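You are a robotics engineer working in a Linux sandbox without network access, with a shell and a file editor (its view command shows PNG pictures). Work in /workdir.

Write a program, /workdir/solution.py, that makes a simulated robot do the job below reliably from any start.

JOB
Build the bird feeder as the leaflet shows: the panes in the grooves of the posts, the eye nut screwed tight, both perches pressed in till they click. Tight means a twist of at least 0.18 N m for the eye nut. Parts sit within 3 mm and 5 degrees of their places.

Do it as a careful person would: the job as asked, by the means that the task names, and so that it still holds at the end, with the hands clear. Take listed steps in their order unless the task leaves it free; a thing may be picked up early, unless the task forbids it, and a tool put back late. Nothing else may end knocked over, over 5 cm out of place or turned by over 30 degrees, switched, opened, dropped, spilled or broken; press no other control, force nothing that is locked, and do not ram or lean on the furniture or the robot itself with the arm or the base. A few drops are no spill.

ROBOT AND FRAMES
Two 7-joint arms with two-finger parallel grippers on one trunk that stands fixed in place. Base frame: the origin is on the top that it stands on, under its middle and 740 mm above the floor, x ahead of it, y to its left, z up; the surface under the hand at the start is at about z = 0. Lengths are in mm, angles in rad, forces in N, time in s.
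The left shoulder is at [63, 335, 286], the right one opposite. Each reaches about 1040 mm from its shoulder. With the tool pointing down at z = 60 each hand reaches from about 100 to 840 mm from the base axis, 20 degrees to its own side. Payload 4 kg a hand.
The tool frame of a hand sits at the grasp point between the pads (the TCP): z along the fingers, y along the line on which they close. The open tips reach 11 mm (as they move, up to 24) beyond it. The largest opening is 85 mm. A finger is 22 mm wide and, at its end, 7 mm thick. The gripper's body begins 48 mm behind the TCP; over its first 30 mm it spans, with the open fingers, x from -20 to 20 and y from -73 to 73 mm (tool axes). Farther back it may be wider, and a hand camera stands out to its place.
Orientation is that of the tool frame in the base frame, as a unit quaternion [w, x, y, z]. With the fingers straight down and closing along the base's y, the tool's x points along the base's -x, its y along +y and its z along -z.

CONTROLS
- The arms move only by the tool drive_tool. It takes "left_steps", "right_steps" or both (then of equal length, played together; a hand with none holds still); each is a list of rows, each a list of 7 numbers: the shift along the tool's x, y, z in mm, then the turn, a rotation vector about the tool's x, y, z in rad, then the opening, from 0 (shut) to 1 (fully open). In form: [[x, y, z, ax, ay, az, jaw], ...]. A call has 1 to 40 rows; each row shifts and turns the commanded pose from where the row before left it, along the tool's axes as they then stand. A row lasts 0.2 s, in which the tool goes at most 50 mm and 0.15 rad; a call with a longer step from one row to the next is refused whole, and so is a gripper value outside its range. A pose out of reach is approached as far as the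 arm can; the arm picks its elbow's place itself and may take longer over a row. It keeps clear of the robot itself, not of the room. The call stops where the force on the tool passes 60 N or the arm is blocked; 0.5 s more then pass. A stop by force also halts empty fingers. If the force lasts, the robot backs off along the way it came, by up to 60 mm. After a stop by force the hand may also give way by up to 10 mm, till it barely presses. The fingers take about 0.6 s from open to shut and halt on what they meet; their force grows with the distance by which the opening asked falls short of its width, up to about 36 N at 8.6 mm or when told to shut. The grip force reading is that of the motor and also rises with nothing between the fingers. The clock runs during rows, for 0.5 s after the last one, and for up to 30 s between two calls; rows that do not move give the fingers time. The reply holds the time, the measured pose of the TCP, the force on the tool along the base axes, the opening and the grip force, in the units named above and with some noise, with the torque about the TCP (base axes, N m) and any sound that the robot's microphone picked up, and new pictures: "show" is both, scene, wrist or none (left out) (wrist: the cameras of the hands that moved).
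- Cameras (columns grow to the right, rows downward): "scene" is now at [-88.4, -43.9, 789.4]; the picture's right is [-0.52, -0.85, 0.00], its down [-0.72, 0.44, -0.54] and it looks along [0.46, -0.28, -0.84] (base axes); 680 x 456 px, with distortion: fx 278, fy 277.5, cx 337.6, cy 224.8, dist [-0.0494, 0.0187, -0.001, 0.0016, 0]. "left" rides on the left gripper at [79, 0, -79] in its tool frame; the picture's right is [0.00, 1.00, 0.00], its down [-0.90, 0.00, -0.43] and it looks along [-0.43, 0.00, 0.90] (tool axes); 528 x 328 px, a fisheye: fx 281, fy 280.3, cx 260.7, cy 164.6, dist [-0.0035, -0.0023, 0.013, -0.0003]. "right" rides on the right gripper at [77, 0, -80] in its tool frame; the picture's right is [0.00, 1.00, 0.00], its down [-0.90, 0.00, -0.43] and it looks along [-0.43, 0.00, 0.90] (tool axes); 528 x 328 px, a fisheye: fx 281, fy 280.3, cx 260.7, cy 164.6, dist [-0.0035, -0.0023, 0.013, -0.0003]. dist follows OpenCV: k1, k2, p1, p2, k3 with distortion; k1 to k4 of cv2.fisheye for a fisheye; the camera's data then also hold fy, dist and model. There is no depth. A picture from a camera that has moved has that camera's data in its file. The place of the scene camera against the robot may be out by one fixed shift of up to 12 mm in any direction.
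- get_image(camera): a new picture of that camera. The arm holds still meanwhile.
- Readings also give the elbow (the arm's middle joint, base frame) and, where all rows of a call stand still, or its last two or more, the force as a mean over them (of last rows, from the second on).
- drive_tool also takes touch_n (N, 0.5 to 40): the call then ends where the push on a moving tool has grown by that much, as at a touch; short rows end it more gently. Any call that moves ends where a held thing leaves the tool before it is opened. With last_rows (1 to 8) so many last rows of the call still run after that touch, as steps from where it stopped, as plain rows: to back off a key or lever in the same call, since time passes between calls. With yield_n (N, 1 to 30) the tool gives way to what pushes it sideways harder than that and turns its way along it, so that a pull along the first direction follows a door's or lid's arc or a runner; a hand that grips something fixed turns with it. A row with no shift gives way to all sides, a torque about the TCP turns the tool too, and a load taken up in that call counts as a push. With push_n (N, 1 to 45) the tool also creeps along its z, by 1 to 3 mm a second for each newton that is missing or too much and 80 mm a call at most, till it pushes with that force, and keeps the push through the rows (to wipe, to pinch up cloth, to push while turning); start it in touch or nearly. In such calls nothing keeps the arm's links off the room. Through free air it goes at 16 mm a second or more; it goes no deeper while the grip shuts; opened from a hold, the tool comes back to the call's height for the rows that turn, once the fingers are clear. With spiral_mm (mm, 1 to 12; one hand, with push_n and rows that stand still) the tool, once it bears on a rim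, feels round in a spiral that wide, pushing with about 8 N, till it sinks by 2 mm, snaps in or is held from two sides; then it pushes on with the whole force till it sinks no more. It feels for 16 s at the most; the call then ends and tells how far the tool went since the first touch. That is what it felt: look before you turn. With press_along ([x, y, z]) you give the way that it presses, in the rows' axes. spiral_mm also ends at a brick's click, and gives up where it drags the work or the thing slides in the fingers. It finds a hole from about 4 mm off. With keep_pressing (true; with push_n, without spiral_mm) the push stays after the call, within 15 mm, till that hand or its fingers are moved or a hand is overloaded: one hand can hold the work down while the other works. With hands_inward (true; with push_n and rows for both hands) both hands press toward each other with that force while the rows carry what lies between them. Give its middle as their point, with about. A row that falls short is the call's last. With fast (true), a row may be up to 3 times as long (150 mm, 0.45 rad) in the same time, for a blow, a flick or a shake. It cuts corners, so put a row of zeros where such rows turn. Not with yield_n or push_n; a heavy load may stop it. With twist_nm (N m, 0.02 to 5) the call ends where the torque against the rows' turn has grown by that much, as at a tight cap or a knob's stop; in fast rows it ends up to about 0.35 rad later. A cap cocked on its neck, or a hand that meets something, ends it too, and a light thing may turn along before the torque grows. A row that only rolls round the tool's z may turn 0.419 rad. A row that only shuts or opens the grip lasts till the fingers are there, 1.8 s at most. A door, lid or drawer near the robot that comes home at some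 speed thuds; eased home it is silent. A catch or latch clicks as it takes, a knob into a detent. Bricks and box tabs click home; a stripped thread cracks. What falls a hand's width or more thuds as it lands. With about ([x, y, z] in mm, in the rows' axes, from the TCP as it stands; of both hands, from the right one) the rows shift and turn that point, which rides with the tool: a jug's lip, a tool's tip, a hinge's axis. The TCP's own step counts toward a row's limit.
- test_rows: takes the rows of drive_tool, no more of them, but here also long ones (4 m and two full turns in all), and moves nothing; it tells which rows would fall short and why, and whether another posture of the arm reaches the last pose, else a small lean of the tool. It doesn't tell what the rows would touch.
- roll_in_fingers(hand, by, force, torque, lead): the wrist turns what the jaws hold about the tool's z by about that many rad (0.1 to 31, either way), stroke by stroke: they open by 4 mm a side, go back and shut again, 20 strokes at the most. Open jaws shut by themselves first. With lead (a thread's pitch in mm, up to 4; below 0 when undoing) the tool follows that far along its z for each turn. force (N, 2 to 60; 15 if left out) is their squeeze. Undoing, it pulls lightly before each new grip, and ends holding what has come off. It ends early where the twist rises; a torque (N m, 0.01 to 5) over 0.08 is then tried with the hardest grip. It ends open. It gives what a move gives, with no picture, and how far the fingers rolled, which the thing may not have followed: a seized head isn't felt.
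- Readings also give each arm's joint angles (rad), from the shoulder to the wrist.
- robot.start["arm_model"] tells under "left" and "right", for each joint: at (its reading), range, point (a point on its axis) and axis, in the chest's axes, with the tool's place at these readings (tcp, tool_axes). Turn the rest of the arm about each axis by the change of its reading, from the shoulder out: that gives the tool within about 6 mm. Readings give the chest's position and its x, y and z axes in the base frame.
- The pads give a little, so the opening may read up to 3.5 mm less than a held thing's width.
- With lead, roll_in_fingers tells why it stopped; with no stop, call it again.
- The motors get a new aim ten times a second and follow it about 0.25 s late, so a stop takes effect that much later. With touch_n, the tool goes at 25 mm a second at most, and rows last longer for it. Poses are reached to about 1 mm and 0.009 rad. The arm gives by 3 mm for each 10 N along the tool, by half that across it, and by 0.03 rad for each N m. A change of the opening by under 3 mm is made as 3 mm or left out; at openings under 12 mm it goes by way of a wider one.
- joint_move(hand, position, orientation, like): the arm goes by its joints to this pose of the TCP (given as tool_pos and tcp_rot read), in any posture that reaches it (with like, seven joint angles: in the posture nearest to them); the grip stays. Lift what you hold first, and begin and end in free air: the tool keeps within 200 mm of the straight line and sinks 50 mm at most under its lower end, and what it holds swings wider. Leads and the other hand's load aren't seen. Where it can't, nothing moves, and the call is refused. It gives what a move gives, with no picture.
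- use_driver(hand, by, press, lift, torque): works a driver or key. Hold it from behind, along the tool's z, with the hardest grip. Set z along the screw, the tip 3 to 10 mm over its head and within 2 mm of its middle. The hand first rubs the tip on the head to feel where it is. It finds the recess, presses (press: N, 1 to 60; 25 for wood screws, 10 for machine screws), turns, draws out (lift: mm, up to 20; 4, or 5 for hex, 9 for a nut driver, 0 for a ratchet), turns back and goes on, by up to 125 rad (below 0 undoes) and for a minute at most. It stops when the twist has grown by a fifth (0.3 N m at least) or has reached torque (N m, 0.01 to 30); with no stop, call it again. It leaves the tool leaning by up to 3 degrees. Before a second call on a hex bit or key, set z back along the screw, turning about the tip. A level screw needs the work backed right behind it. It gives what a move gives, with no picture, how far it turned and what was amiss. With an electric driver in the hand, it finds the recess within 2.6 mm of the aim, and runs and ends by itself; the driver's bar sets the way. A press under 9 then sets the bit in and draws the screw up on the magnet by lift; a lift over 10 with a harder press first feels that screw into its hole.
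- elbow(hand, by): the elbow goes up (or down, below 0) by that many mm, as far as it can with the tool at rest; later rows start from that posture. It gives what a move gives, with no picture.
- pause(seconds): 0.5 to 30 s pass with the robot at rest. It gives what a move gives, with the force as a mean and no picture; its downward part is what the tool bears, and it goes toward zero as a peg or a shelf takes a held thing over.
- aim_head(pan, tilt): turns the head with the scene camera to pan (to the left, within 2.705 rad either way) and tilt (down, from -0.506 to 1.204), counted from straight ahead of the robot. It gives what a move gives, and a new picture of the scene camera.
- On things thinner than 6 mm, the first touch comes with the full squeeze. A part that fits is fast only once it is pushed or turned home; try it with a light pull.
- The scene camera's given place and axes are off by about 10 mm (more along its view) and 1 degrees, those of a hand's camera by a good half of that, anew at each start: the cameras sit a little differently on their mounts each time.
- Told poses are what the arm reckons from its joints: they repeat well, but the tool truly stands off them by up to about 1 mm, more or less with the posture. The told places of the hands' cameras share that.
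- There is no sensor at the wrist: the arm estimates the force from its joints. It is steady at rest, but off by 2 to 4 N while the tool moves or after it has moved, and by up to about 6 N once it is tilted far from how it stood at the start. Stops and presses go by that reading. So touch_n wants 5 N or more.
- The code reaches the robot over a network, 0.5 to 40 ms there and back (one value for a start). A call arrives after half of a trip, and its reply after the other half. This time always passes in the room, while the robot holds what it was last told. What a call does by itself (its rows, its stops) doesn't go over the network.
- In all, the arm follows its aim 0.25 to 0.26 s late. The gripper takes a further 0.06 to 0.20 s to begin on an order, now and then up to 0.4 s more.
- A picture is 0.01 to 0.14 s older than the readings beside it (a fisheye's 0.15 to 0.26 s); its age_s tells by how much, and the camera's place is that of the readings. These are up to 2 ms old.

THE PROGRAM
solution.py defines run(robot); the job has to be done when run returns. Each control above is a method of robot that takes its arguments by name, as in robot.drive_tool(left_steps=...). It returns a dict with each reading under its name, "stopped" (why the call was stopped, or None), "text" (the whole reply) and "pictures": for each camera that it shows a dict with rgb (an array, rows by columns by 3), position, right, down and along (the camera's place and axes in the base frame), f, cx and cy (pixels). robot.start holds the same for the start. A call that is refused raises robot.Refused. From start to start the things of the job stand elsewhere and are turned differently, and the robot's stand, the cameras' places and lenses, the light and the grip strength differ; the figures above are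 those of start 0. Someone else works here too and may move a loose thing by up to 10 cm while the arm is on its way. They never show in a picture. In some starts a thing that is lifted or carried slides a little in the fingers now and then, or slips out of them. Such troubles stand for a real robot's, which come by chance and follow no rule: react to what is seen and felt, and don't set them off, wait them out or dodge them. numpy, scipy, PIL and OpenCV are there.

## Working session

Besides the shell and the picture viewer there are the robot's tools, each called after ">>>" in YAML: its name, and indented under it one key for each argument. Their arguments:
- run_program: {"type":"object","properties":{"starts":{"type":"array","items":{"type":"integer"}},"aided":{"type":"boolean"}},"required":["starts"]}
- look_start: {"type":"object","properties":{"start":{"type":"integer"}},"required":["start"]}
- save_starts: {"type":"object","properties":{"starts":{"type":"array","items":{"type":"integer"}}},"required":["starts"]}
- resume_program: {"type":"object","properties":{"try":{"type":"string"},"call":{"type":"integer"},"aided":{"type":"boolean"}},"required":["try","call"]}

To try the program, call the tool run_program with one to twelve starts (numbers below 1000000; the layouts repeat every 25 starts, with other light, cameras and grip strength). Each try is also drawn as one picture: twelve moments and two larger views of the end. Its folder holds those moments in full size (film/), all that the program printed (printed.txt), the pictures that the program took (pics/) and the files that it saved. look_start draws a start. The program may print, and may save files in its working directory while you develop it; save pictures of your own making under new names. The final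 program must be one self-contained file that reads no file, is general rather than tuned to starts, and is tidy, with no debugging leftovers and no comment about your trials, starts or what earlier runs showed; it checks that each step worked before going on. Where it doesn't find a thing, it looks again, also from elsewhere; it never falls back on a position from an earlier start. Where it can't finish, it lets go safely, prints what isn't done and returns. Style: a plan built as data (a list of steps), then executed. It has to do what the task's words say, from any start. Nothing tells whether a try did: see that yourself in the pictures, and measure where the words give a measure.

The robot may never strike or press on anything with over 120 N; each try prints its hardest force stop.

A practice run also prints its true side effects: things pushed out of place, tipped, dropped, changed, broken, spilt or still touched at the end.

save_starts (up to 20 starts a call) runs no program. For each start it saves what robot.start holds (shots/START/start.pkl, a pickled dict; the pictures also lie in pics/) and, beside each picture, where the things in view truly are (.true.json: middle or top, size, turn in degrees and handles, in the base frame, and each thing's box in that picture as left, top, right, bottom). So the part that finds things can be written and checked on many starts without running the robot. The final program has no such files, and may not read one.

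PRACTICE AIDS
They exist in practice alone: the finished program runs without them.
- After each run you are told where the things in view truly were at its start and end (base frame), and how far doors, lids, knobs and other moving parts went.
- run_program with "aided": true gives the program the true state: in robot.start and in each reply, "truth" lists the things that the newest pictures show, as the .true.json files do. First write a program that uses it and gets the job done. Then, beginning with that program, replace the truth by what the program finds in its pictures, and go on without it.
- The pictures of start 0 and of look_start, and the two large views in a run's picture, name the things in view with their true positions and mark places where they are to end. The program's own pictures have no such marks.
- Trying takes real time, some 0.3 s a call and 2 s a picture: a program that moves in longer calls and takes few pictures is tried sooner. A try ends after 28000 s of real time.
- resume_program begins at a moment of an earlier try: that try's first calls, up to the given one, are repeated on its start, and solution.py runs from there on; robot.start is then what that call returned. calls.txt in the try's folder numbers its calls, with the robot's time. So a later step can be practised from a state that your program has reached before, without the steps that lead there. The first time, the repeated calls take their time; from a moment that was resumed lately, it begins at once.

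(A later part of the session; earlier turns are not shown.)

```bash
cd /workdir; cat src/55_looking.py
```

```text
# ---------------------------------------------------------------- keeping track of the parts

FLAT = (4, 4, 0.7, 0.1, 0.1, 3)
VIEWPOINTS = ((0, 22), (35, 42), (-35, 12), (-20, 50), (20, 28), (-40, 36))     # so far round, and off the plumb line


def views_round(bench, spot, distance):
    """Pictures of a place from three sides, as far as the hand gets there, and with empty fingers out of the way.

    After each search in vain they are taken from elsewhere.
    """
    arm, views = bench.arm, []
    bench.park()
    bearing, (slant, pitch) = heading(np.subtract(spot, arm.shoulder)), VIEWPOINTS[bench.vain % len(VIEWPOINTS)]
    for yaw in (60, 180, 300)[::1 if arm.posture(arm.pose)[6] < bearing + 180 else -1]:
        tools = [looking(np.array(spot), distance + farther, bearing + yaw + slant + aside, pitch + steeper)
                 for farther in (0, 50, 110) for steeper in (0, 12, -12) for aside in (0, 30, -30)]
        for tool in itertools.islice(filter(bench.fits, tools), 5):
            if bench.route(arm, tool, 14.0):
                bench.travel(tool)
                if bench.load is None and bench.room(tool, FULL_GAP, bench.fixtures(), 20.0) == 20:
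                    arm.opening = FULL_GAP
                views.append(arm.picture())
                break
    if not views:
        raise Trouble("the hand cannot get where it would see enough")
    return views


def look_over(bench, spot):
    """Pictures of a place from high up. Loose things that are not where they were count as lost."""
    bench.rise()
    if bench.load is None:
        bench.use(bench.right if spot[1] < 200 else bench.left)
    tall = bool(bench.built(POSTS)) and np.linalg.norm((bench.floor.middle - spot)[:2]) < 130
    views = views_round(bench, (*spot[:2], 70 * tall), 360 + bench.hang())
    for part in bench.parts:
        near = np.linalg.norm((part.middle - spot)[:2]) < 130
        if near and part.seat is None and part is not bench.load and not part.lost:
            part.lost = not confirm(bench, part, views)
    return views


def as_built(bench, part):
    """The kind to look for, and all the other things. The floor is one shape with what is built on it."""
    with_it = bench.built() if part is bench.floor else []
    shape = Shape().add(part.kind.shape, np.eye(4))
    for each in with_it:
        shape.add(each.kind.shape, each.seat)
    return replace(part.kind, shape=shape) if with_it else part.kind, bench.things(part, *with_it)


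def trusted(pose, before, views):
    """A fitted pose. One level view tells too little of how far off a thing is, so that stays as it was."""
    way = views[0].camera[:3, 2]
    return pose if len(views) > 1 or way[2] < -0.3 else shift(*way * (way @ (before - pose)[:3, 3])) @ pose


def confirm(bench, part, views, *trials, enough=SURE):
    """How surely the pictures show a part, whose pose is then mended; 0 if that is not enough.

    Each trial gives a slack, poses to start from and, if they are guessed, True.
    """
    kind, others = as_built(bench, part)
    best = (None, 0.0)
    for slack, poses, *guessed in trials or [((3, 1, 1), [part.pose]) if kind.grips else ((4, 0.7, 0.1), [levelled(part.pose)])]:
        if best[1] < QUITE_SURE:
            found = recognise(kind, poses, views, slack, others, any(guessed), margin=4.0 * (part.seat is not None))
            best = max(best, found, key=lambda each: each[1])
    pose, sure = best
    note("seen", part, pose, sure, views)
    if sure < enough:
        return 0.0
    bench.put(part, trusted(nearest_turn(kind, pose, part.pose), part.pose, views))
    return sure


def nearest_turn(kind, pose, like):
    """Of all the poses that come to the same as one, that which is most like another."""
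    pose = max((pose @ spin for spin in kind.turns), key=lambda each: np.trace(like[:3, :3].T @ each[:3, :3]))
    return pose @ twist(np.r_[0, 0, 0, untwist(inv(pose) @ like)[3:] * kind.round_about])


def holders(bench, kind, part):
    """The places in the rack that a part of this kind comes in, but for those that others take up."""
    places = {POSTS: [shift(x, y, RACK_TOP - TENON) for x, y in rack_holes()],
              PANES: [shift(x, y, BOARD_TOP) @ turn("z", 90) for x, y in pane_slots()]}.get(kind, [])
    taken = [nearest_turn(kind, other.pose, bench.rack.pose @ turn("z", 90))[:3, 3]
             for other in bench.loose(kind) if other is not part and not other.lost]
    return [place for place in places
            if all(np.linalg.norm((bench.rack.pose @ place)[:3, 3] - other) > 12 for other in taken)]


def free_seats(bench, kind):
    """Those farthest from the rack come first. The nearest is the easiest to get at, so it is saved for last."""
    taken = [nearest_seat(part)[:3, 3] for part in bench.built(kind)]
    seats = [seat for seat in kind.seats if not any(np.allclose(seat[:3, 3], other) for other in taken)]
    seats.sort(key=lambda seat: -(bench.floor.pose @ seat)[1, 3])
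    return [Target(bench.floor, seat, kind.entry, toll=0.3 * rank + 3 * (kind.slender and 0 < rank == len(seats) - 1))
            for rank, seat in enumerate(seats)]


def slot_of(bench, part):
    """Where in the rack's frame a pane stands, taken as upright, if it is in one of the slots."""
    for slot in holders(bench, PANES, part) * (part.kind is PANES):
        off = nearest_turn(PANES, inv(bench.rack.pose @ slot) @ part.pose, UPRIGHT)
        if np.all(np.abs(off[:3, 3]) < (25, 5, 5)) and off[2, 2] > 0.99:
            return slot @ shift(x=off[0, 3])
    return None


def at_feeder(bench, part):
    return np.all(np.abs(apply(inv(bench.floor.pose), part.middle)[:2]) < (150, 105))


def locate(bench, part, views, spot):
    """Whether the pictures of a place show a lost part: in a holder or a seat, standing elsewhere, or fallen.

    What is found faintly, in an unlikely place or at the feeder has to bear a closer look.
    """
    (kind, others), last, new = as_built(bench, part), part.pose, part.home is None
    standing = (nearest_turn(kind, pose, last) for pose in guesses(kind, views, others, spot, 220, tumbled=False))
    if not kind.grips:
        return confirm(bench, part, views, ((4, 0.7, 0.1), [levelled(last)]), ((3, 0.3, 0.1), standing))
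    likely = [bench.rack.pose @ place @ turn("x", lean) for place in holders(bench, kind, part)
              for lean in ((-3, 3) if kind is PANES else (0,))]
    likely += [] if new else [last] + [target.pose for target in free_seats(bench, kind)]
    likely = [pose for pose in likely if np.linalg.norm(pose[:2, 3] - spot[:2]) < 220]
    likely = [((1.5, 1, 1), likely)] + [((3, 2, 0.5), standing, True)] * new

    def fallen(pictures, middle, radius):
        return (3, 3, 3), guesses(kind, pictures, others, middle, radius, tumbled=True), True

    for trials in (likely, [fallen(views, spot, 200)]):
        sure = confirm(bench, part, views, *trials, enough=FAINT)
        if sure >= QUITE_SURE and trials is likely and not at_feeder(bench, part):
            return True
        if sure:
            close = views_round(bench, part.middle, 190 + bench.hang())
            if confirm(bench, part, close, ((2, 2, 2), [part.pose]), fallen(close, part.middle, 60)):
                return True
    part.pose, part.lost = last, True
    return False


def find_parts(bench, *kinds):
    """Looks for the lost parts of some kinds, or of all: first where they are likeliest, then all along the table.

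    Other lost parts are only sought in the pictures that this takes.
    """
    looks, tried = [], []

    def needed(part):
        return not kinds or part.kind in (FLOORS, *kinds)

    def look_at(spot):
        spot = np.clip(spot, (430, -700, 0), (620, 300, 0))
        if all(np.linalg.norm(spot - seen) > 50 for _, seen in looks):
            looks.append((look_over(bench, spot), spot))
        return min(looks, key=lambda look: np.linalg.norm(look[1] - spot))

    while lost := [part for part in bench.parts if part.lost and part not in tried]:
        part = max(lost, key=needed)
        tried.append(part)
        spots = [part.middle] + sorted((LEFT, MIDDLE, RIGHT), key=lambda spot: abs(spot[1] - part.middle[1]))
        searched = []
        for views, spot in map(look_at, spots) if needed(part) else list(looks):
            if views not in searched and locate(bench, part, views, spot):
                if part.home is None:
                    part.home = part.pose
                break
            searched.append(views)
    for part in bench.parts:
        if part.lost and needed(part):
            bench.vain += 1
            raise Trouble(f"the {part.kind.name} is not to be seen")
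    bench.vain = 0


def calibrate(bench):
    """Finds the floor, and from views of it all round, where the right hand's camera truly sits."""
    arm, floor, slack = bench.arm, bench.floor, (10, 10, 0.1, 0.05, 0.05, 4)
    bench.rise()
    views, poses = views_round(bench, (*floor.pose[:2, 3], 0), 360), []
    for view in views:
        rough = guesses(FLOORS, [view], bench.things(floor), floor.pose[:3, 3], 250, tumbled=False)
        pose, sure = recognise(FLOORS, rough, [view], (5, 8, 0.5), bench.things(floor))
        poses += [nearest_turn(FLOORS, pose, np.eye(4))] if sure >= SURE else []
    if poses:
        floor.pose = levelled(np.mean(poses, axis=0))
    if len(poses) < max(len(views), 2) or apart(FLOORS, poses[0], poses[-1]) > 45:
        bench.vain += 1
        raise Trouble("the floor is not clearly seen")
    bench.put(floor, fit_mount(FLOOR, floor.pose, views, slack, bench.things(floor), poses)[0])

    def beside_rod(yaw):
        return shift(*floor.pose[:3, 3]) @ turn("z", yaw) @ upright((45, 0, 125), 0)

    yaws = (50, 140, 230, 320)[::1 if arm.posture(arm.pose)[6] < 180 else -1]
    bench.travel(raised(beside_rod(yaws[0]), 120))
    for last, yaw in zip((None, yaws[0]) + yaws[:-1], yaws[:1] + yaws):
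        if last is not None:
            arm.follow([beside_rod(each) for each in np.linspace(last, yaw, 13)] if last != yaw
                       else arm.between(arm.aim, beside_rod(yaw)))
        views.append(arm.picture())
        if fit(FLOOR, floor.pose, views[-1:], (2, 2, 2, 0.5, 0.5, 1), bench.things(floor))[1] < 0.7:
            raise Trouble("the floor has moved")
    pose, share = fit_mount(FLOOR, floor.pose, views, slack, bench.things(floor), [floor.pose] * len(views))
    note("mount", arm.mount[:3], np.degrees(arm.mount[3:]), share)
    if share < 0.8:
        raise Trouble("the views of the floor do not agree")
    bench.put(floor, pose)


def calibrate_left(bench):
    """Finds where the left hand's camera truly sits, from views of the plain board and the parts on it."""
    find_parts(bench)
    arm, board, shape = bench.use(bench.left), bench.board, Shape()
    parts = [part for part in bench.parts if part.kind in (BOARDS, CONES, ROOFS, NUTS, PERCHES)]
    for part in parts:
        shape.add(part.kind.shape, inv(board.pose) @ part.pose)
    views, others = views_round(bench, board.middle, 230), bench.things(*parts)
    seen = [fit(shape, board.pose, [view], (9, 9, 9, 0.8, 0.8, 0.8), others)[0] for view in views]
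    share = fit_mount(shape, board.pose, views, (1, 1, 0.5, 0.1, 0.1, 0.3), others, seen)[1]
    note("mount", len(views), arm.mount[:3], np.degrees(arm.mount[3:]), share)
    if share < 0.6:
        arm.mount[:] = 0
        for part in parts:
            part.lost = True
        raise Trouble("the views of the board do not agree")


def sight(bench, base):
    """New pictures of the floor or a board, whose pose is mended unless the load hides it. The left camera joins in
    if it is watching: it learns its own place from the feeder."""
    views = [bench.arm.picture()]
    kind, others = as_built(bench, base)
    shape, pose = kind.shape, base.pose
    if len(views[0].outline(shape, pose, others)[0]) >= 12:
        pose, share = fit(shape, levelled(pose), views, FLAT, others)
        note("seen", base, pose, share, views)
        if share < SURE:
            base.lost = True
            raise Trouble(f"the {kind.name} is not where it was")
        pose = trusted(pose, base.pose, views)
        bench.put(base, pose)
    if bench.watching and base is bench.floor:
        view, others = bench.left.picture(), others + [(hand(bench.arm.gap), bench.arm.pose)]
        for slack in ((2, 2, 2, 0.3, 0.3, 0.3), (6, 6, 6, 0.6, 0.6, 0.6)):
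            seen, share = fit(shape, pose, [view], slack, others, pivot=shift(*apply(pose, (0, 0, 70))))
            note("side", view.n, share, untwist(inv(pose) @ seen)[:3])
            if share >= 0.7:
                view.mount = untwist(inv(view.told) @ pose @ inv(seen) @ view.camera)
                return views + [view]
    return views


def gauge_posts(bench, views):
    """Mends how the posts lean in their sockets: nearly as they did, or hardly at all."""
    for post in bench.built(POSTS):
        others = bench.things(post) + [(hand(bench.arm.gap), bench.arm.pose)]
        starts = [blend(bench.floor.pose @ nearest_seat(post), post.pose, share) for share in (0.8, 0.0)]
        found = [fit(POST, start, views, (0.1, 0.1, 0.2, 1.2, 1.2, 0.7), others, start @ shift(z=TENON)) for start in starts]
        pose, share = max(found, key=lambda each: support(POST, each[0], views, others))
        bench.put(post, pose if share >= FAINT else starts[0])
    note("leans", [lean_of(post) for post in bench.built(POSTS)])


def nearest_seat(part):
    """The seat that a built part is meant to have."""
    return min(part.kind.seats, key=lambda seat: np.linalg.norm(seat[:3, 3] - part.seat[:3, 3]))


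def lean_of(post):
    """How far the top of a post stands off its place, along the floor's x and y."""
    return (apply(post.seat, (0, 0, POST_LENGTH)) - apply(nearest_seat(post), (0, 0, POST_LENGTH)))[:2]


def sight_from_above(bench, spot):
    """Looks down on a place at the feeder: from over the rod or, if that is out of reach, with the arm stretched out."""
    arm = bench.arm
    yaw, outward = arm.posture(arm.pose)[6], heading(spot - arm.shoulder) + 180
    tools = [shift(*spot[:2]) @ turn("z", yaw + more) @ upright((23, 0, height), 0)
             for height in (CLEAR_HEIGHT, CLEAR_HEIGHT + 40) for more in (0, 30, -30, 70, -70)]
    tools += [looking(spot, far, outward + more, pitch) for pitch in (0, -15, -30) for far in (230, 290) for more in (0, -35, 35)]
    bench.travel(next(filter(bench.fits, tools), tools[0]))
    return sight(bench, bench.floor)
```

```bash
cd /workdir; cat src/70_steps.py src/80_plan.py; cat sq.sh st.sh; cat x5.py x5a.py; ls runs | tail -15
```

```text
# ---------------------------------------------------------------- the steps

def draw_in(bench):
    """If the far notches or the space over the rod are hardly in reach, eases the floor nearer and squares it, by its rod."""
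    find_parts(bench, FLOORS)
    floor = nearest_turn(FLOORS, bench.floor.pose, UPRIGHT)
    strain = max(bench.left.strain(floor @ hold((NOTCH_AT, 15, NOTCH_FLOOR + 40), 90, -55, 40)),
                 bench.right.strain(floor @ hold((0, 0, ROD_TOP + 190), 180)))
    goal = shift(np.clip(MIDDLE[0] - floor[0, 3], -35, 0)) @ floor @ turn("z", np.clip(-heading(floor[:3, 0]), 0, 18))
    note("strain", strain, floor, goal)
    if strain < 0.94 or any(FLOOR.gap(shape, inv(goal) @ pose, 3.0) < 3 for shape, pose in bench.things(bench.floor)):
        return
    arm, grip = bench.use(bench.right), Grip(hold((0, 0, ROD_TOP - 8), 180), 2 * ROD_RADIUS, 30)
    arm.opening = grip.opening
    bench.travel(backed_off(floor @ grip.pose))
    sight(bench, bench.floor)
    tool = nearest_turn(FLOORS, bench.floor.pose, floor) @ grip.pose
    bench.floor.lost = True
    try:
        arm.move(tool, step=8.0)
        arm.grip(0)
        if holds(arm, grip):
            arm.move(raised(tool, 4), raised(goal @ grip.pose, 4), goal @ grip.pose, step=3.0)
    finally:
        arm.grip(grip.opening)
        arm.move(backed_off(arm.aim), step=12.0)
    find_parts(bench, FLOORS)
    if apart(FLOORS, goal, bench.floor.pose) > 20:
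        raise Trouble("the floor has not come along")


def straighten(bench):
    """Pushes leaning posts upright with the side of the shut fingers."""
    arm = bench.use(bench.right)
    for _ in range(3):
        pushes = [(post, axis, lean) for post in bench.built(POSTS)
                  for axis, lean in enumerate(lean_of(post)) if abs(lean) > 1.4]
        for post, axis, lean in pushes:
            way = -np.sign(lean) * bench.floor.pose[:3, axis]
            top = apply(bench.floor.pose @ nearest_seat(post), (0, 0, POST_LENGTH + fingertip(0) - 9))
            aside = bench.floor.pose[:3, 1 - axis] * lean_of(post)[1 - axis]
            ends = [upright(top + aside - way * (POST_HALF + 10.7), heading(way) + yaw) for yaw in (0, 180)]
            end = min(ends, key=arm.strain)
            start = shift(*(-way * (abs(lean) + 5))) @ end
            if min(bench.room(tool, 0, bench.fixtures(post), 2.0) for tool in (start, end)) > 1:
                arm.grip(0)
                bench.travel(start)
                note("push", axis, lean, arm.move(end, step=1.5, touch_n=10), arm.force)
                arm.move(start, raised(start, 20), step=10.0)
        if not pushes:
            return
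        gauge_posts(bench, sight_from_above(bench, bench.floor.middle))


def install(bench, kind, count):
    """Sees to it that so many parts of a kind are in their seats."""
    for _ in range(7):
        if bench.load and bench.floor.lost and not bench.load.kind.slender:
            put_back(bench)
        find_parts(bench, kind, RACKS if kind.slender else BOARDS)
        if bench.unchecked:
            inspect(bench)
        for part in bench.loose(kind):
            if part is not bench.load and is_seated(bench, part):
                part.seat = inv(bench.floor.pose) @ part.pose
        if len(bench.built(kind)) >= count:
            return
        if bench.load is None:
            if kind in (PANES, ROOFS):
                straighten(bench)
            take(bench, kind)
        place(bench)
    raise Trouble(f"the {kind.name} is not in yet")


def turn_nut(bench, nut):
    """Screws the nut down in half turns and, once it drags, in small steps. Returns the twist that it took last,
    which is what the reading falls by as the fingers open."""
    arm, grip, axis = bench.arm, NUTS.grips[0], bench.floor.pose[:2, 3]
    yaw, drags, twists = STROKE_END + (heading(nut.pose[:3, 0]) - STROKE_END) % 180, False, [0.0]
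    arm.opening = grip.opening
    bench.travel(upright((*axis, EYE_LEVEL + 30), yaw))
    while twists[-1] < 1.8 * TIGHT and min(twists[-3:]) < 1.25 * TIGHT:
        yaw += 180 * (yaw < STROKE_END + (-20 if drags else 10))
        tool = upright((*axis, EYE_LEVEL), yaw)
        arm.move(tool, step=6.0)
        arm.move(tool)
        arm.grip(0)
        if not holds(arm, grip) or len(twists) > 45:
            raise Trouble("the eye nut does not get tight")
        stopped = screw(arm, 11, 19) if drags else screw(arm, yaw - STROKE_END, 13, twist_nm=0.25)
        held, yaw = arm.moment[2], arm.posture(arm.pose)[6]
        note("stroke", bool(stopped), yaw, held, arm.pose[:3, 3] - tool[:3, 3], arm.force, arm.gap)
        bench.put(nut, shift(*axis, ROOF_TOP + 1) @ turn("z", yaw))
        arm.grip(grip.opening)
        twists.append(held - arm.moment[2])
        note("twist", twists[-1])
        drags = bool(stopped) or twists[-1] > 0.07
    return twists[-1]


def tighten(bench):
    install(bench, NUTS, 1)
    arm = bench.use(bench.right)
    nut = bench.unchecked = bench.built(NUTS)[0]
    try:
        twist_taken = turn_nut(bench, nut)
    finally:
        arm.grip(NUTS.grips[0].opening)
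        arm.move(raised(arm.aim, 35), step=12.0)
    inspect(bench)
    if nut.seat[2, 3] > ROOF_TOP + 2.5:
        raise Trouble("the eye nut binds before it is down")
    print(f"The eye nut took a twist of {twist_taken:.2f} N m.")


def fingertips_on(bench, perch):
    """Picks a hand, and a pose in which its shut fingertips bear on a perch near its middle."""
    obstacles, best = bench.fixtures(perch), (-np.inf, None)
    for _ in map(bench.use, (bench.left, bench.right)):
        for roll, spin, lean, x in itertools.product((0, 15, -15, 30, -30), spins(2), (0, 30, -30, 42, -42, 55, -55),
                                                     (0, 15, -15, 30, -30)):
            tips = hold((x, 0, PERCH_RADIUS), lean=lean, reach=reach_for(0, 0, lean))
            tool, toll = bench.floor.pose @ nearest_seat(perch) @ spin @ turn("x", roll) @ tips, 0.15 * abs(roll)
            merit = suitability(bench, tool, Grip(tips, 0, 0), obstacles, 10.0, best[0] + toll) - toll
            best = (merit, tool) if merit > best[0] else best
        note("press", bench.arm.side, *best)
        if best[1] is not None:
            return best[1]
    raise Trouble("the fingertips do not get at the perch")


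def click_in(bench, count):
    """Presses the perch that lies loose in its notches, harder and harder till it snaps."""
    install(bench, PERCHES, count)
    for perch in bench.built(PERCHES):
        if not perch.fast and not bench.snapped:
            tool, arm = fingertips_on(bench, perch), bench.arm
            arm.grip(0)
            bench.travel(raised(tool, 10))
            bench.unchecked = perch
            arm.move(raised(tool, -5), step=1.5, touch_n=6)
            note("touch", (arm.pose - tool)[:3, 3], arm.force)
            at_rest = arm.force
            for force in (15, 25, 35, 45):
                if not bench.snapped and arm.error(tool) < 5:
                    drift = (arm.pose - tool)[:3, 3] - 0.3 * (arm.force - at_rest)
                    arm.move(shift(*-drift[:2]) @ arm.aim)
                    arm.press(force)
                    note("pressed", force, (arm.pose - tool)[:3, 3], arm.force)
            arm.lift(12)
            if not bench.snapped:
                raise Trouble("the perch did not click")
        perch.fast = True
    if bench.unchecked:
        inspect(bench)


def withdraw(bench):
    bench.use(bench.other(bench.arm))
    bench.park()


def empty_hand(bench):
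    """Puts the load back or, failing that, down on whatever is under it."""
    arm = bench.arm
    if bench.load:
        try:
            put_back(bench)
        except Trouble:
            arm.move(raised(arm.aim, -arm.aim[2, 3]), step=5.0, touch_n=6)
            arm.grip(bench.grip.opening)
            bench.load = None


# ---------------------------------------------------------------- the plan

PLAN = [
    ("move the left hand aside", Bench.park),
    ("find the floor", calibrate),
    ("find the other parts", find_parts),
    ("learn where the left hand's camera sits", calibrate_left),
    ("bring the floor within easy reach", draw_in),
    ("set the seed cone over the rod", install, CONES, 1),
    *((f"set post {count} in its socket", install, POSTS, count) for count in (1, 2, 3, 4)),
    *((f"slide pane {count} into its grooves", install, PANES, count) for count in (1, 2, 3, 4)),
    ("set the roof on", install, ROOFS, 1),
    ("start the eye nut on the rod", install, NUTS, 1),
    ("screw the eye nut tight", tighten),
    ("lay perch 1 in its notches", install, PERCHES, 1),
    ("press perch 1 in", click_in, 1),
    ("lay perch 2 in its notches", install, PERCHES, 2),
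    ("press perch 2 in", click_in, 2),
]
PATIENCE = 10       # with the troubles of one step


def carry_out(bench, title, action, *arguments):
    patience = PATIENCE
    while patience > 0:
        try:
            action(bench, *arguments)
            return True
        except Trouble as trouble:
            print(f"{title}: {trouble}")
            patience -= trouble.weight
            if isinstance(trouble, Dropped) and bench.load:
                bench.things()
                bench.load.lost, bench.load, bench.arm.opening = True, None, bench.grip.opening
    return False


def run(robot):
    bench = Bench(robot)
    undone = list(PLAN)
    while undone and carry_out(bench, *undone[0]):
        undone.pop(0)
    carry_out(bench, "set down what the hand holds", empty_hand)
    carry_out(bench, "take the hands away", withdraw)
    print("Not done: " + "; ".join(title for title, *_ in undone) if undone else "The bird feeder is built.")
# sq.sh DIR STEP NAME [width]: step log, only 'seen' lines of NAME
sh st.sh $1 $2 ${4:-150} | grep -v "settle\|^ side\|INJECTED\|ODD\|^ leans" | awk -v n="seen $3" '!/^ seen/ || index($0,n)'
# st.sh dir step [width]: log of a step, compact
sed -n "/^STEP $2 /,/^STEP $(($2+1)) /p" runs/$1/log.txt | grep -v "grip 0.0\|-inf" | sed 's/  */ /g; s/\[ /[/g; s/ \]/]/g; s/; the commanded pose is now the measured one//; s/stopped in //' | cut -c1-${3:-150}

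# practice only: let go of the load part of the way through a carry
_drive = Bench.drive; _done = []; _rng = []; _armed = []
_pick = pick
def pick(bench, part, goals):
    ok = _pick(bench, part, goals); _armed[:] = [1] * (ok and goals is seats); return ok
def _dropping(self, arm, route):
    part = self.load
    if self.laden(arm) and route and _armed:
        _armed.clear(); _done.append(part)
        if not _rng: _rng.append(np.random.default_rng(int(abs(self.right.mount).sum() * 1e4) + SEED))
        if _rng[0].random() < ODDS.get(part.kind.name, 0) - _done.count(part) + 1:
            poses = [arm.aim]
            for g in route: poses += arm.between(poses[-1], g, 15.0)
            k = _rng[0].integers(1, len(poses) - 3)
            arm.follow(poses[1:k + 1]); arm.grip(min(85, self.grip.width + 14)); arm.play(np.zeros((4, 6))); arm.grip(0)
            log('INJECT', part.kind.name, k, len(poses), ps(arm.pose @ self.in_hand))
            raise Dropped("INJECTED")
    return _drive(self, arm, route)
Bench.drive = _dropping
_print = print
def print(*a): log('!!', *a) if 'GAVE' not in a[0] and 'END' not in a[0] else _print(*a)
PATIENCE = 12
SEED = 11; ODDS = {'seed cone': 0.6, 'post': 0.35, 'pane': 0.35, 'roof': 0.5, 'eye nut': 1.7, 'perch': 0.5}
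PLAN[16] = ("skip", lambda b: None); DEV['goon'] = True
043_start105
044_start105
045_start105
046_start105
047_start0
048_start152
048_start159
048_start161
048_start162
048_start164
048_start168
048_start170
048_start171
048_start172
048_start173
```

```bash
cd /workdir; for d in 048_start171 048_start162 048_start168 048_start159 048_start164 048_start152; do echo == $d; grep -n '^!!\|^ !!\|INJECT \|^STEP' runs/$d/log.txt | grep -v "INJECTED" | awk '{$1=$1};1' | cut -d: -f2- | cut -c1-110 | awk '/^STEP/{s=$2; next} {print s": "$0}' | uniq -c | head -40; done
```

```text
== 048_start171
      1 6: INJECT post 5 42 [ 595.53 -357.36 91.67] [ 0.1 -0.3 -18.6]
      1 12: INJECT pane 19 31 [ 535.96 -343.77 143.16] [ 0. 0. -147.2]
      1 12: INJECT pane 20 32 [ 508.4 -341.07 144.59] [ 0.2 0. -145.4]
     12 13: !! slide pane 4 into its grooves: no grip fits the pane
      1 13: !! GAVE UP at 13 slide pane 4 into its grooves
      1 15: INJECT eye nut 18 27 [ 517.47 -186.71 241.45] [ -0.1 -0.1 136. ]
      1 15: INJECT eye nut 34 42 [ 523.58 -269.11 221.89] [ 0.1 0.1 121.7]
      1 20: !! END after call 735 cpu 608
== 048_start162
      1 5: INJECT seed cone 34 56 [ 614.2 -136.5 248.44] [-57.2 58.4 133.4]
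      1 6: INJECT post 18 30 [ 499.83 -216.53 149.62] [ -0.3 -0. -69.6]
      1 11: INJECT pane 9 31 [ 463.89 -367.68 102.66] [ 0.1 0.1 159.5]
      2 13: !! slide pane 4 into its grooves: the fingers missed the pane
      9 13: !! slide pane 4 into its grooves: no grip fits the pane
      1 14: INJECT roof 15 35 [508.03 -60.23 161.59] [ -0. -0. -172.5]
      1 15: INJECT eye nut 2 24 [507.89 -40.22 59.79] [ 0.1 -0.6 -103.1]
      1 15: INJECT eye nut 22 27 [ 541.91 -228.43 264.68] [ -0.1 0.1 133.3]
      1 17: INJECT perch 28 51 [ 460.79 -196.9 254.97] [-25.4 -1.2 101.7]
      1 17: !! lay perch 1 in its notches: the perch is not to be seen
     10 17: !! lay perch 1 in its notches: the fingers missed the perch
      1 17: !! GAVE UP at 17 lay perch 1 in its notches
== 048_start168
      1 8: INJECT post 17 33 [ 526.97 -376.84 131.47] [-0.4 -0.1 27.9]
      1 8: !! set post 3 in its socket: the part slipped out of the fingers
      1 10: !! slide pane 1 into its grooves: the pane is no longer between the pads
      1 12: INJECT pane 17 31 [ 533.02 -371.29 132.75] [ 0.2 -0. -159.4]
      3 12: !! slide pane 3 into its grooves: the pane is not to be seen
      1 13: !! slide pane 4 into its grooves: the pane is not where it was seen
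      1 13: !! slide pane 4 into its grooves: the pane is not to be seen
      1 15: INJECT eye nut 4 25 [499.78 -67.41 78.41] [ -0. -1. -123.3]
      1 15: INJECT eye nut 22 30 [ 516.81 -199.44 215.04] [ -0.1 0.2 140.5]
      1 15: !! start the eye nut on the rod: the right hand met something on its way
      3 15: !! start the eye nut on the rod: no grip fits the eye nut
      1 17: !! lay perch 1 in its notches: the perch is not where it was seen
      1 20: !! END after call 810 cpu 309
== 048_start159
      1 5: INJECT seed cone 30 47 [ 586.17 -186.49 225.91] [-40.9 36.4 101.8]
      1 5: !! set the seed cone over the rod: the part slipped out of the fingers
      1 8: INJECT post 18 22 [ 576.74 -269.76 72.28] [ 0.1 0.1 90.9]
      1 8: !! set post 3 in its socket: the post is not to be seen
      1 11: INJECT pane 22 34 [ 560.62 -239.71 259.26] [-0. -0. 90.5]
      1 11: INJECT pane 14 27 [ 499.47 -374.45 103.5 ] [ 0.2 0.1 90.2]
      2 11: !! slide pane 2 into its grooves: the pane does not go in
      1 11: !! slide pane 2 into its grooves: the fingers missed the pane
      1 12: !! slide pane 3 into its grooves: the pane is not where it was seen
      1 12: !! slide pane 3 into its grooves: the part slipped out of the fingers
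      1 12: !! slide pane 3 into its grooves: the pane is not where it was seen
      1 13: !! slide pane 4 into its grooves: the part slipped out of the fingers
      1 14: INJECT roof 21 37 [ 514.39 -136.54 231.46] [ 0.1 -0.1 -179.5]
      1 14: !! set the roof on: the roof is no longer between the pads
      1 15: INJECT eye nut 12 26 [ 514.71 -129.83 152.67] [ -0.1 0.8 -160.4]
      1 15: INJECT eye nut 8 28 [504.05 -38.36 107.86] [ -0. -0. -170.7]
      1 20: !! END after call 919 cpu 265
== 048_start164
      1 7: INJECT post 3 27 [ 614.57 -426.81 43.71] [ -0.3 0.1 -178.9]
      1 8: INJECT post 8 41 [ 580.62 -499.36 82.75] [-0. -0. 66.6]
      1 9: !! set post 4 in its socket: the fingers missed the post
      1 11: INJECT pane 10 30 [ 414.97 -336.11 113.66] [ 0.2 -0.1 165.1]
      1 13: !! slide pane 4 into its grooves: no grip fits the pane
      5 13: !! slide pane 4 into its grooves: the pane does not go in
      1 14: INJECT roof 16 34 [492.61 -54.46 203.12] [ -0.1 -0.1 179.5]
      1 15: INJECT eye nut 21 26 [ 505.02 -151.02 237.22] [ 0. 0. 123.9]
      1 20: !! END after call 858 cpu 231
== 048_start152
      1 3: !! learn where the left hand's camera sits: the views of the board do not agree
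      1 5: INJECT seed cone 15 28 [ 552. -155.41 199.84] [ -0.1 3.2 -46.6]
      1 6: INJECT post 6 44 [ 589.26 -358.21 96.32] [ -0.1 0.2 -23.2]
      1 12: INJECT pane 15 31 [ 538.89 -372.52 120.33] [ 0.2 -0.1 88.3]
      1 13: !! slide pane 4 into its grooves: the part slipped out of the fingers
      1 14: INJECT roof 1 35 [495.57 54.76 48.2 ] [ -0.2 -0.1 -177.9]
      1 15: INJECT eye nut 4 29 [504.36 -48.97 86.55] [ -0.2 0.2 -87.6]
      1 15: INJECT eye nut 20 29 [ 508.71 -169.04 209.81] [ 0.2 -0.2 157.2]
      1 20: !! END after call 623 cpu 138
```

```bash
cd /workdir; sh sq.sh 048_start171 13 pane 170 | head -40; echo; sh sq.sh 048_start162 13 pane 170 | head -60; ls runs/048_start171 | head -20
```

```text
STEP 13 slide pane 4 into its grooves after call 258 t 567.1 cpu 66
 push 0 5.84 None [0.8 0. -1.4]
 push 0 -2.04 None [-1.6 -0.5 0.]
 push 0 2.42 None [0.2 0.5 -1.6]
 shove [3.07 27.83 0.05] [0. 0. 0.] [505. -343.61 34.15] [-180. 45.1 -96.3]
 shoved [3. 28.81 0.65] [-0.9 -2.2 -2.3]
!! slide pane 4 into its grooves: no grip fits the pane
 seen pane v[85, 86, 87] 0.95 moved [-0.7 2.98 -0.41] [2.4 0.6 -1.1] -> [489.46 -386.88 16.79] [-90.9 -18.9 -76.1]
 push 0 -1.54 None [-0.5 -0.2 -1.1]
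 drag [-19.89 2.13 -0.03] [542.1 -375.14 44.46] [155. 0. -90.]
 elbow 54.99 6.06 [400.2 -600.2 330.3] [180. 0. 0.1] [400.04 -600.02 329.98] [-180. 0. 0.]
 [310 t727] touch [542.5, -374.7, 44.7] f [0.4, -0.2, 1.2] m [0.12, -0.12, -0.05] row 16 (right hand)
 bears 5.9 [0.7 0.34 -0.36] [-0.9 -0.1 5.3]
 dragged [-17.7 2.94 -1.66] [2.3 0. 4.7]
!! slide pane 4 into its grooves: no grip fits the pane
 seen pane v[89, 90, 91] 0.62 moved [-9.22 -1.49 -0.51] [-1.2 5.1 0.2] -> [486.78 -378.06 15.21] [-90.3 -18.8 -81.6]
 seen pane v[92, 93, 94] 1.00 moved [-0.35 1.15 -16.89] [0.6 0.3 0.9] -> [569.02 -366.15 14.77] [90.4 -17.9 -81.8]
 drag [-19.89 2.13 -0.03] [523.59 -373.35 42.72] [155. 0. -90.]
 [332 t823] touch [524.0, -373.3, 43.6] f [-1.6, -0.5, 1.3] m [0.3, -0.1, -0.05] row 16 (right hand)
 bears 6.8 [0.41 -0.05 0.28] [-3.1 -0.7 7.1]
 dragged [-16.39 2.15 -0.72] [2.6 0.9 6.3]
!! slide pane 4 into its grooves: no grip fits the pane
 seen pane v[95, 96, 97] 0.55 moved [-5.33 -1.49 -0.26] [-0. -0.1 0.5] -> [469.02 -375.11 13.88] [-89.7 -17.4 -81.7]
 seen pane v[98, 99, 100] 1.00 moved [-0.19 0.91 -18.82] [0.2 0.1 1.2] -> [450.42 -377.94 12.85] [89.5 16.2 98.2]
 drag [-19.89 2.13 -0.03] [503.93 -370.69 41.44] [155. 0. -90.]
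 [353 t915] touch [503.5, -371.2, 42.5] f [-0.8, -1.0, 1.6] m [0.26, -0.17, -0.14] row 16 (right hand)
 bears 8.0 [-0.43 -0.81 0.26] [-2.3 -1. 7.8]
 dragged [-15.73 0.89 -6.94] [5.3 -1. 7.7]
!! slide pane 4 into its grooves: no grip fits the pane
 seen pane v[101, 102, 103] 0.89 moved [-4.94 0.55 -4.61] [-0.3 -0.5 1.7] -> [445.21 -374.06 10.9] [-90. -14.5 -81.2]
 drag [-19.89 2.13 -0.03] [498.67 -366.44 38.96] [155. 0. -90.]
 bears 6.9 [-0.07 -0.06 -4.66] [-1.1 -1.5 6.3]
 dragged [-16.67 2.14 -4.36] [3.5 -0.4 5.1]
!! slide pane 4 into its grooves: no grip fits the pane
 seen pane v[104, 105, 106] 0.97 moved [0.38 0.59 -0.06] [-0.4 -0.3 1.5] -> [445.22 -374.58 10.43] [-90.4 -13. -81.]
 drag [-16.16 11.79 -0.01] [498.66 -366.81 37.97] [155. 0. -90.]
 bears 5.9 [0.04 0.01 -3.47] [-1.1 -0.7 5.4]
 dragged [-13.56 10.61 -4.17] [4. -2.5 2.3]
!! slide pane 4 into its grooves: no grip fits the pane
 seen pane v[107, 108, 109] 1.00 moved [-0.48 0.47 -0.52] [0. -0. 1.5] -> [444.65 -374.31 9.87] [-90.4 -11.6 -81.]

STEP 13 slide pane 4 into its grooves after call 285 t 647.4 cpu 84
 grip 3.0 right -0.17 14 [397.82 -285.42 22.66] [-169.1 14.7 93.9] [547.08 -259.1 104.77] [-179.9 -75. -77.4] 48
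 seen pane v[86] 1.00 moved [0.25 0.36 0.03] [-0.6 0. 0.] -> [396.46 -360.6 8.98] [89.3 -10.6 -178.9]
 [289 t656] touch [398.9, -284.7, 26.2] f [0.0, 1.1, 1.1] m [-0.17, -0.28, 0.09] row 11 (right hand)
 gripped 0.0 [0.34 1.85 -7.16]
!! slide pane 4 into its grooves: the fingers missed the pane
 seen pane v[87, 88, 89] 0.79 moved [2.31 -1.18 1.17] [-0.4 -3.2 -0.7] -> [393.95 -359.46 8.26] [89.5 -9.9 177.9]
 grip 3.0 right 0.56 16 [399.31 -284.57 23.] [169.7 -14.3 -89.6] [547.08 -259.1 104.77] [179.9 75. 102.6] 48
 seen pane v[90] 0.66 moved [-0.35 -0.42 1.33] [-0.6 0.1 -0.4] -> [393.73 -358.13 8.75] [-90.1 9.5 -2.2]
 gripped 0.0 [1.58 -3.35 -5.25]
!! slide pane 4 into its grooves: the fingers missed the pane
 seen pane v[91, 92, 93] 0.41 moved [130.73 -121.92 -88.93] [-67.7 69.5 64.1] -> [529.99 -452.78 7.94] [5.3 0. 90.5]
 seen pane v[94, 95, 96] 0.46 moved [42.53 -46.57 23.98] [24. 63.5 26.8] -> [583.75 -494.81 79.35] [-130.5 -52.7 -142.1]
 seen pane: none
 seen pane v[97, 98, 99] 0.40 moved [2.45 0.24 -1.55] [0. -1.5 -0.1] -> [396.04 -359.76 8.11] [-89.8 9.4 -0.8]
 seen pane v[100, 101, 102] 1.00 moved [-32.75 12.59 -4.2] [-0.5 -3. -10.3] -> [361.62 -363.46 1.05] [90.1 0.8 -177.8]
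 drag [-5.96 -19.09 -0.] [391.72 -312.43 28.13] [155. 0. -90.]
 bears 7.1 [0.28 -0.27 -2.63] [-1.1 1.7 7.2]
 dragged [-4.52 -17.37 -2.73] [-0.4 5.8 7.9]
!! slide pane 4 into its grooves: no grip fits the pane
 seen pane v[103, 104, 105] 0.58 moved [-6.22 -0.05 0.17] [-0. 2.2 -0.] -> [355.4 -363.53 1.] [-90.1 -0.9 -0.]
 seen pane v[106, 107, 108] 1.00 moved [-0.59 -0.14 -16.3] [-0. 0.4 -0.3] -> [354.8 -379.83 1.17] [90.2 1.2 179.5]
 drag [4.38 -19.51 -0.] [387.25 -330.06 28.43] [155. 0. -90.]
 bears 9.4 [1.05 0.26 -3.33] [-2.6 0.8 9.7]
 dragged [4.95 -17.14 -2.63] [-3.6 6.8 9.]
!! slide pane 4 into its grooves: no grip fits the pane
 seen pane v[109, 110, 111] 1.00 moved [0.17 -0.85 -0.5] [-0.2 -0.1 -0.] -> [354.95 -380.33 2.02] [-90.4 -1.2 -0.4]
 drag [-14.71 -13.55 0.] [387.31 -330.51 29.12] [155. 0. -90.]
 bears 6.3 [0.39 0.01 -3.62] [-0.4 1.2 5.9]
 dragged [-13.01 -12.39 -3.42] [2. 3.2 5.6]
!! slide pane 4 into its grooves: no grip fits the pane
 seen pane v[112, 113, 114] 1.00 moved [-1.72 -0.13 -0.32] [-0.2 0.4 0.1] -> [353.22 -380.64 2.12] [-90.5 -1.1 -0.8]
 drag [-14.71 -13.55 0.] [385.97 -331.04 29.01] [155. 0. -90.]
 bears 8.0 [0.23 -0.56 -3.51] [-1.8 1.6 8.]
 dragged [-12.77 -12.06 -3.21] [2.1 5.8 6.1]
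!! slide pane 4 into its grooves: no grip fits the pane
 seen pane v[115, 116, 117] 1.00 moved [-0.03 -0.35 -0.13] [-0.2 -0.2 0.] -> [353.18 -380.77 2.47] [-90.7 -1.1 -0.6]
 drag [-14.71 -13.55 0.] [385.77 -331.08 29.2] [155. 0. -90.]
 bears 8.3 [0.73 0.98 -3.5] [-2.9 1. 8.5]
 dragged [-13.37 -11.52 -3.4] [1.6 5.2 5.6]
!! slide pane 4 into its grooves: no grip fits the pane
 seen pane v[118, 119, 120] 1.00 moved [-0.67 0.02 -0.76] [-0. -0.2 0.1] -> [352.51 -381.53 2.45] [-90.7 -0.9 -0.4]
 drag [-14.71 -13.55 0.] [384.93 -331.74 29.09] [155. 0. -90.]
 bears 7.0 [0.27 0.34 -3.19] [-0.2 2.9 6.7]
 dragged [-13.23 -11.86 -3.19] [2.8 5.7 6.4]
!! slide pane 4 into its grooves: no grip fits the pane
 seen pane v[121, 122, 123] 1.00 moved [-0.61 -0.74 -0.47] [-0.4 -0.2 0.1] -> [351.88 -381.99 3.18] [-91.1 -0.9 -0.2]
 drag [-14.71 -13.55 0.] [384.15 -332.11 29.48] [155. 0. -90.]
 bears 7.5 [0.55 0.61 -3.78] [0. 1.3 7.6]
 dragged [-12.25 -11.19 -4.08] [3. 5.5 7.4]
!! slide pane 4 into its grooves: no grip fits the pane
 seen pane v[124, 125, 126] 1.00 moved [-0.98 0.62 -1.15] [0.1 -0.9 0.1] -> [350.91 -383.14 2.57] [-91. -0.7 0.6]
 drag [57.27 -17.88 -0.01] [378.37 -332.43 30.52] [180. 25. 90.]
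 [448 t1335] touch [378.4, -332.4, 29.2] f [-2.1, 3.0, 0.6] m [-0.33, -0.28, 0.26] row 16 (right hand)
 bears 8.5 [0.03 0.03 -1.62] [-2.8 2.3 8.8]
 dragged [56.23 -16.57 -4.32] [-2.9 3.8 3.1]
!! slide pane 4 into its grooves: no grip fits the pane
 seen pane v[127, 128, 129] 0.41 moved [188.98 -101.81 -72.61] [-63.6 -71.7 -66.9] -> [531.08 -451.28 8.3] [4.7 -0.5 91.9]
 seen pane v[130, 131, 132] 0.41 moved [-121.3 30.62 4.14] [-25.8 40.8 -14.1] -> [596.87 -502.96 31.79] [30.5 37.4 -64.5]
 seen pane v[127, 128, 129] 1.00 moved [175.02 -109.61 116.46] [77.4 -48.1 -44.] -> [367.16 -367.9 2.77] [90.1 -0.4 151.6]
calls.txt
film
film.png
log.txt
pics
printed.txt
s00.pkl
s01.pkl
s02.pkl
s03.pkl
s04.pkl
s05.pkl
s06.pkl
s07.pkl
s08.pkl
s09.pkl
s10.pkl
s11.pkl
s12.pkl
s13.pkl
```

```bash
cd /workdir; cat devtail.py | head -120; cat t20.py; cat vv.py
```

```text
# ---- DEV
import pickle, time as _time, builtins, traceback
DEV = dict(n=0, calls=0, truth=None, t=0, step=0)
np.set_printoptions(precision=2, suppress=True, linewidth=200)
_LOG = open('log.txt', 'w')
def log(*a): builtins.print(*a, file=_LOG, flush=True)
def print(*a, last=[None]):
    log('!!', *a)
    if a != last[0]: builtins.print(*a)
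    last[0] = a
def ps(T): return '%s %s' % (T[:3, 3].round(2), Rotation.from_matrix(T[:3, :3]).as_euler('xyz', degrees=True).round(1))
def note(what, *a):
    if what == "grip" and (a[0] == 0 or len(a) < 4): return
    if what in ("seen", "held"):
        part, pose, share, views = a[:4]
        if pose is None: return log('   %s %s: none' % (what, part.kind.name))
        d = untwist(inv(part.pose) @ nearest_turn(part.kind, pose, part.pose))
        return log('   %s %s v%s %.2f moved %s %s -> %s' % (what, part.kind.name, [v.n for v in views], share, d[:3], np.degrees(d[3:]).round(1), ps(pose)), *np.round(a[4:], 1))
    log('  ', what, *[ps(x) if getattr(x, 'shape', 0) == (4, 4) else np.array(x).round(1).tolist() if isinstance(x, list) else round(x, 2) if isinstance(x, float) else x for x in a])
class Spy:
    def __init__(s, r): s._r = r; s.start = r.start; s.Refused = r.Refused
    def __getattr__(s, k):
        f = getattr(s._r, k)
        def g(**kw):
            o = f(**kw); DEV['calls'] += 1; DEV['t'] = o.get('t', DEV.get('t'))
            if o.get('truth'): DEV['truth'] = o['truth']
            x = [l for l in o['text'].split('\n') if any(w in l.lower() for w in ('sound', 'heard', 'click', 'thud', 'stop', 'short')) and 'so far' not in l]
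            sd = 'left' if 'left_steps' in kw else 'right'
            x = ['touch %s f %s m %s' % (o[sd + '_tool_pos'], o[sd + '_wrist_force'], o[sd + '_moment']) + l[:l.find(':')].replace('stopped in', '') + ' gave' * ('gave' in l) if 'changed by as much as was asked' in l else l for l in x]
            if DEV.get('verbose'): log('      <%d>' % DEV['calls'], k, {a: b for a, b in kw.items() if 'steps' not in a}, len(kw.get(sd + '_steps', [])), o[sd + '_tool_pos'], o[sd + '_wrist_force'], o[sd + '_moment'], o[sd + '_joint angles'], o['stopped'])
            J = o.get(sd + '_joint angles')
            if J and (J[1] < 0.0 or J[5] < -0.6 or max(abs(J[0]), abs(J[2]), abs(J[4])) > 1.9): x.append('ODD %s %s %s' % (sd, np.round(J, 1).tolist(), o[sd + '_tool_pos']))
            if x: log('      [%d t%.0f]' % (DEV['calls'], DEV['t']), ' | '.join(x))
            return o
        return g
_picture = Arm.picture
def _pic(self):
    v = _picture(self); v.n = DEV['n']; DEV['n'] += 1
    pickle.dump(dict(pic=self.reply['pictures'][self.side], tool=v.tool, gap=v.gap, mount=self.mount.copy(), cast=self.cast, truth=self.reply.get('truth'), call=DEV['calls'], side=self.side, state=state(DEV['bench'])), open('v%03d.pkl' % v.n, 'wb'))
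    return v
Arm.picture = _pic
DEVSTATE
def run(robot):
    robot = Spy(robot); bench = DEV['bench'] = Bench(robot)
    first = 0
    if STATE is not None:
        s = pickle.loads(STATE); restore(bench, s); first = s['step']; DEV.update(calls=s['calls'], n=s['n'])
    try:
        for i, step in list(enumerate(PLAN))[first:LAST]:
            DEV['step'] = i
            log('STEP', i, step[0], 'after call', DEV['calls'], 't', DEV.get('t'), 'cpu %.0f' % _time.process_time())
            pickle.dump(dict(state=state(bench)), open('s%02d.pkl' % i, 'wb'))
            if not carry_out(bench, *step):
                print('GAVE UP at', i, step[0]); bench.arm.picture()
                if not (DEV.get('goon') and i in (5, 13, 15) and not bench.load): break
        else:
            DEV['step'] = i + 1; pickle.dump(dict(state=state(bench)), open('s%02d.pkl' % (i + 1), 'wb')); print('END after call', DEV['calls'], 'cpu %.0f' % _time.process_time())
        if LAST is None:
            carry_out(bench, "set down what the hand holds", empty_hand); carry_out(bench, "take the hands away", withdraw)
    except Exception:
        log(traceback.format_exc()); builtins.print('CRASH', traceback.format_exc()[-600:])
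from mock import *
VERB[0]=False
b=bench_of(lv(sys.argv[1],int(sys.argv[2])).d); kind=globals()[sys.argv[3]]; b.load=None
for p in b.loose(kind):
    if apart(kind,p.pose,p.home)<5: p.pose=p.home
    p.lost=False
os.environ['ORDER']='B'
for _ in range(4):
    if b.loose(kind): t=time.time(); print(simulate(b,kind),round(time.time()-t))
from dev import *
ALL = [FLOORS, CONES, POSTS, PANES, ROOFS, NUTS, PERCHES, RACKS, BOARDS]
def lv(run,n):
    f=glob.glob('/workdir/runs/%03d_*/v%03d.pkl'%(run,n))[0] if isinstance(run,int) else glob.glob('/workdir/runs/%s/v%03d.pkl'%(run,n))[0]
    d=ld(f); v=View(d['pic'],d['tool'],d['gap'],d['mount'],d['cast'] if d.get('cast') is not None else table_tone([d['pic']])); v.d=d; s=d['state']
    v.items=[(ALL[k].shape,p) for k,p,q in s['parts']] if s else []; v.fix=[]
    v.load=s and s['load']; v.n=n
    return v
def raw(v,sc=1,label=True):
    im=cv2.resize(v.rgb[:,:,::-1].clip(0,255).astype(np.uint8),None,fx=sc,fy=sc,interpolation=cv2.INTER_CUBIC)
    if label: cv2.putText(im,str(v.n),(4,14),0,0.5,(0,255,255),1)
    return im
if __name__=='__main__':
    run=sys.argv[1]; run=int(run) if run.isdigit() else run; sc=float(sys.argv[2]); ims=[]
    for a in sys.argv[3:]:
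        v=lv(run,int(a.rstrip('o')))
        ims.append(show(v,v.items+v.fix,sc,crop=False) if a.endswith('o') else raw(v,sc))
    sheet(ims)
```

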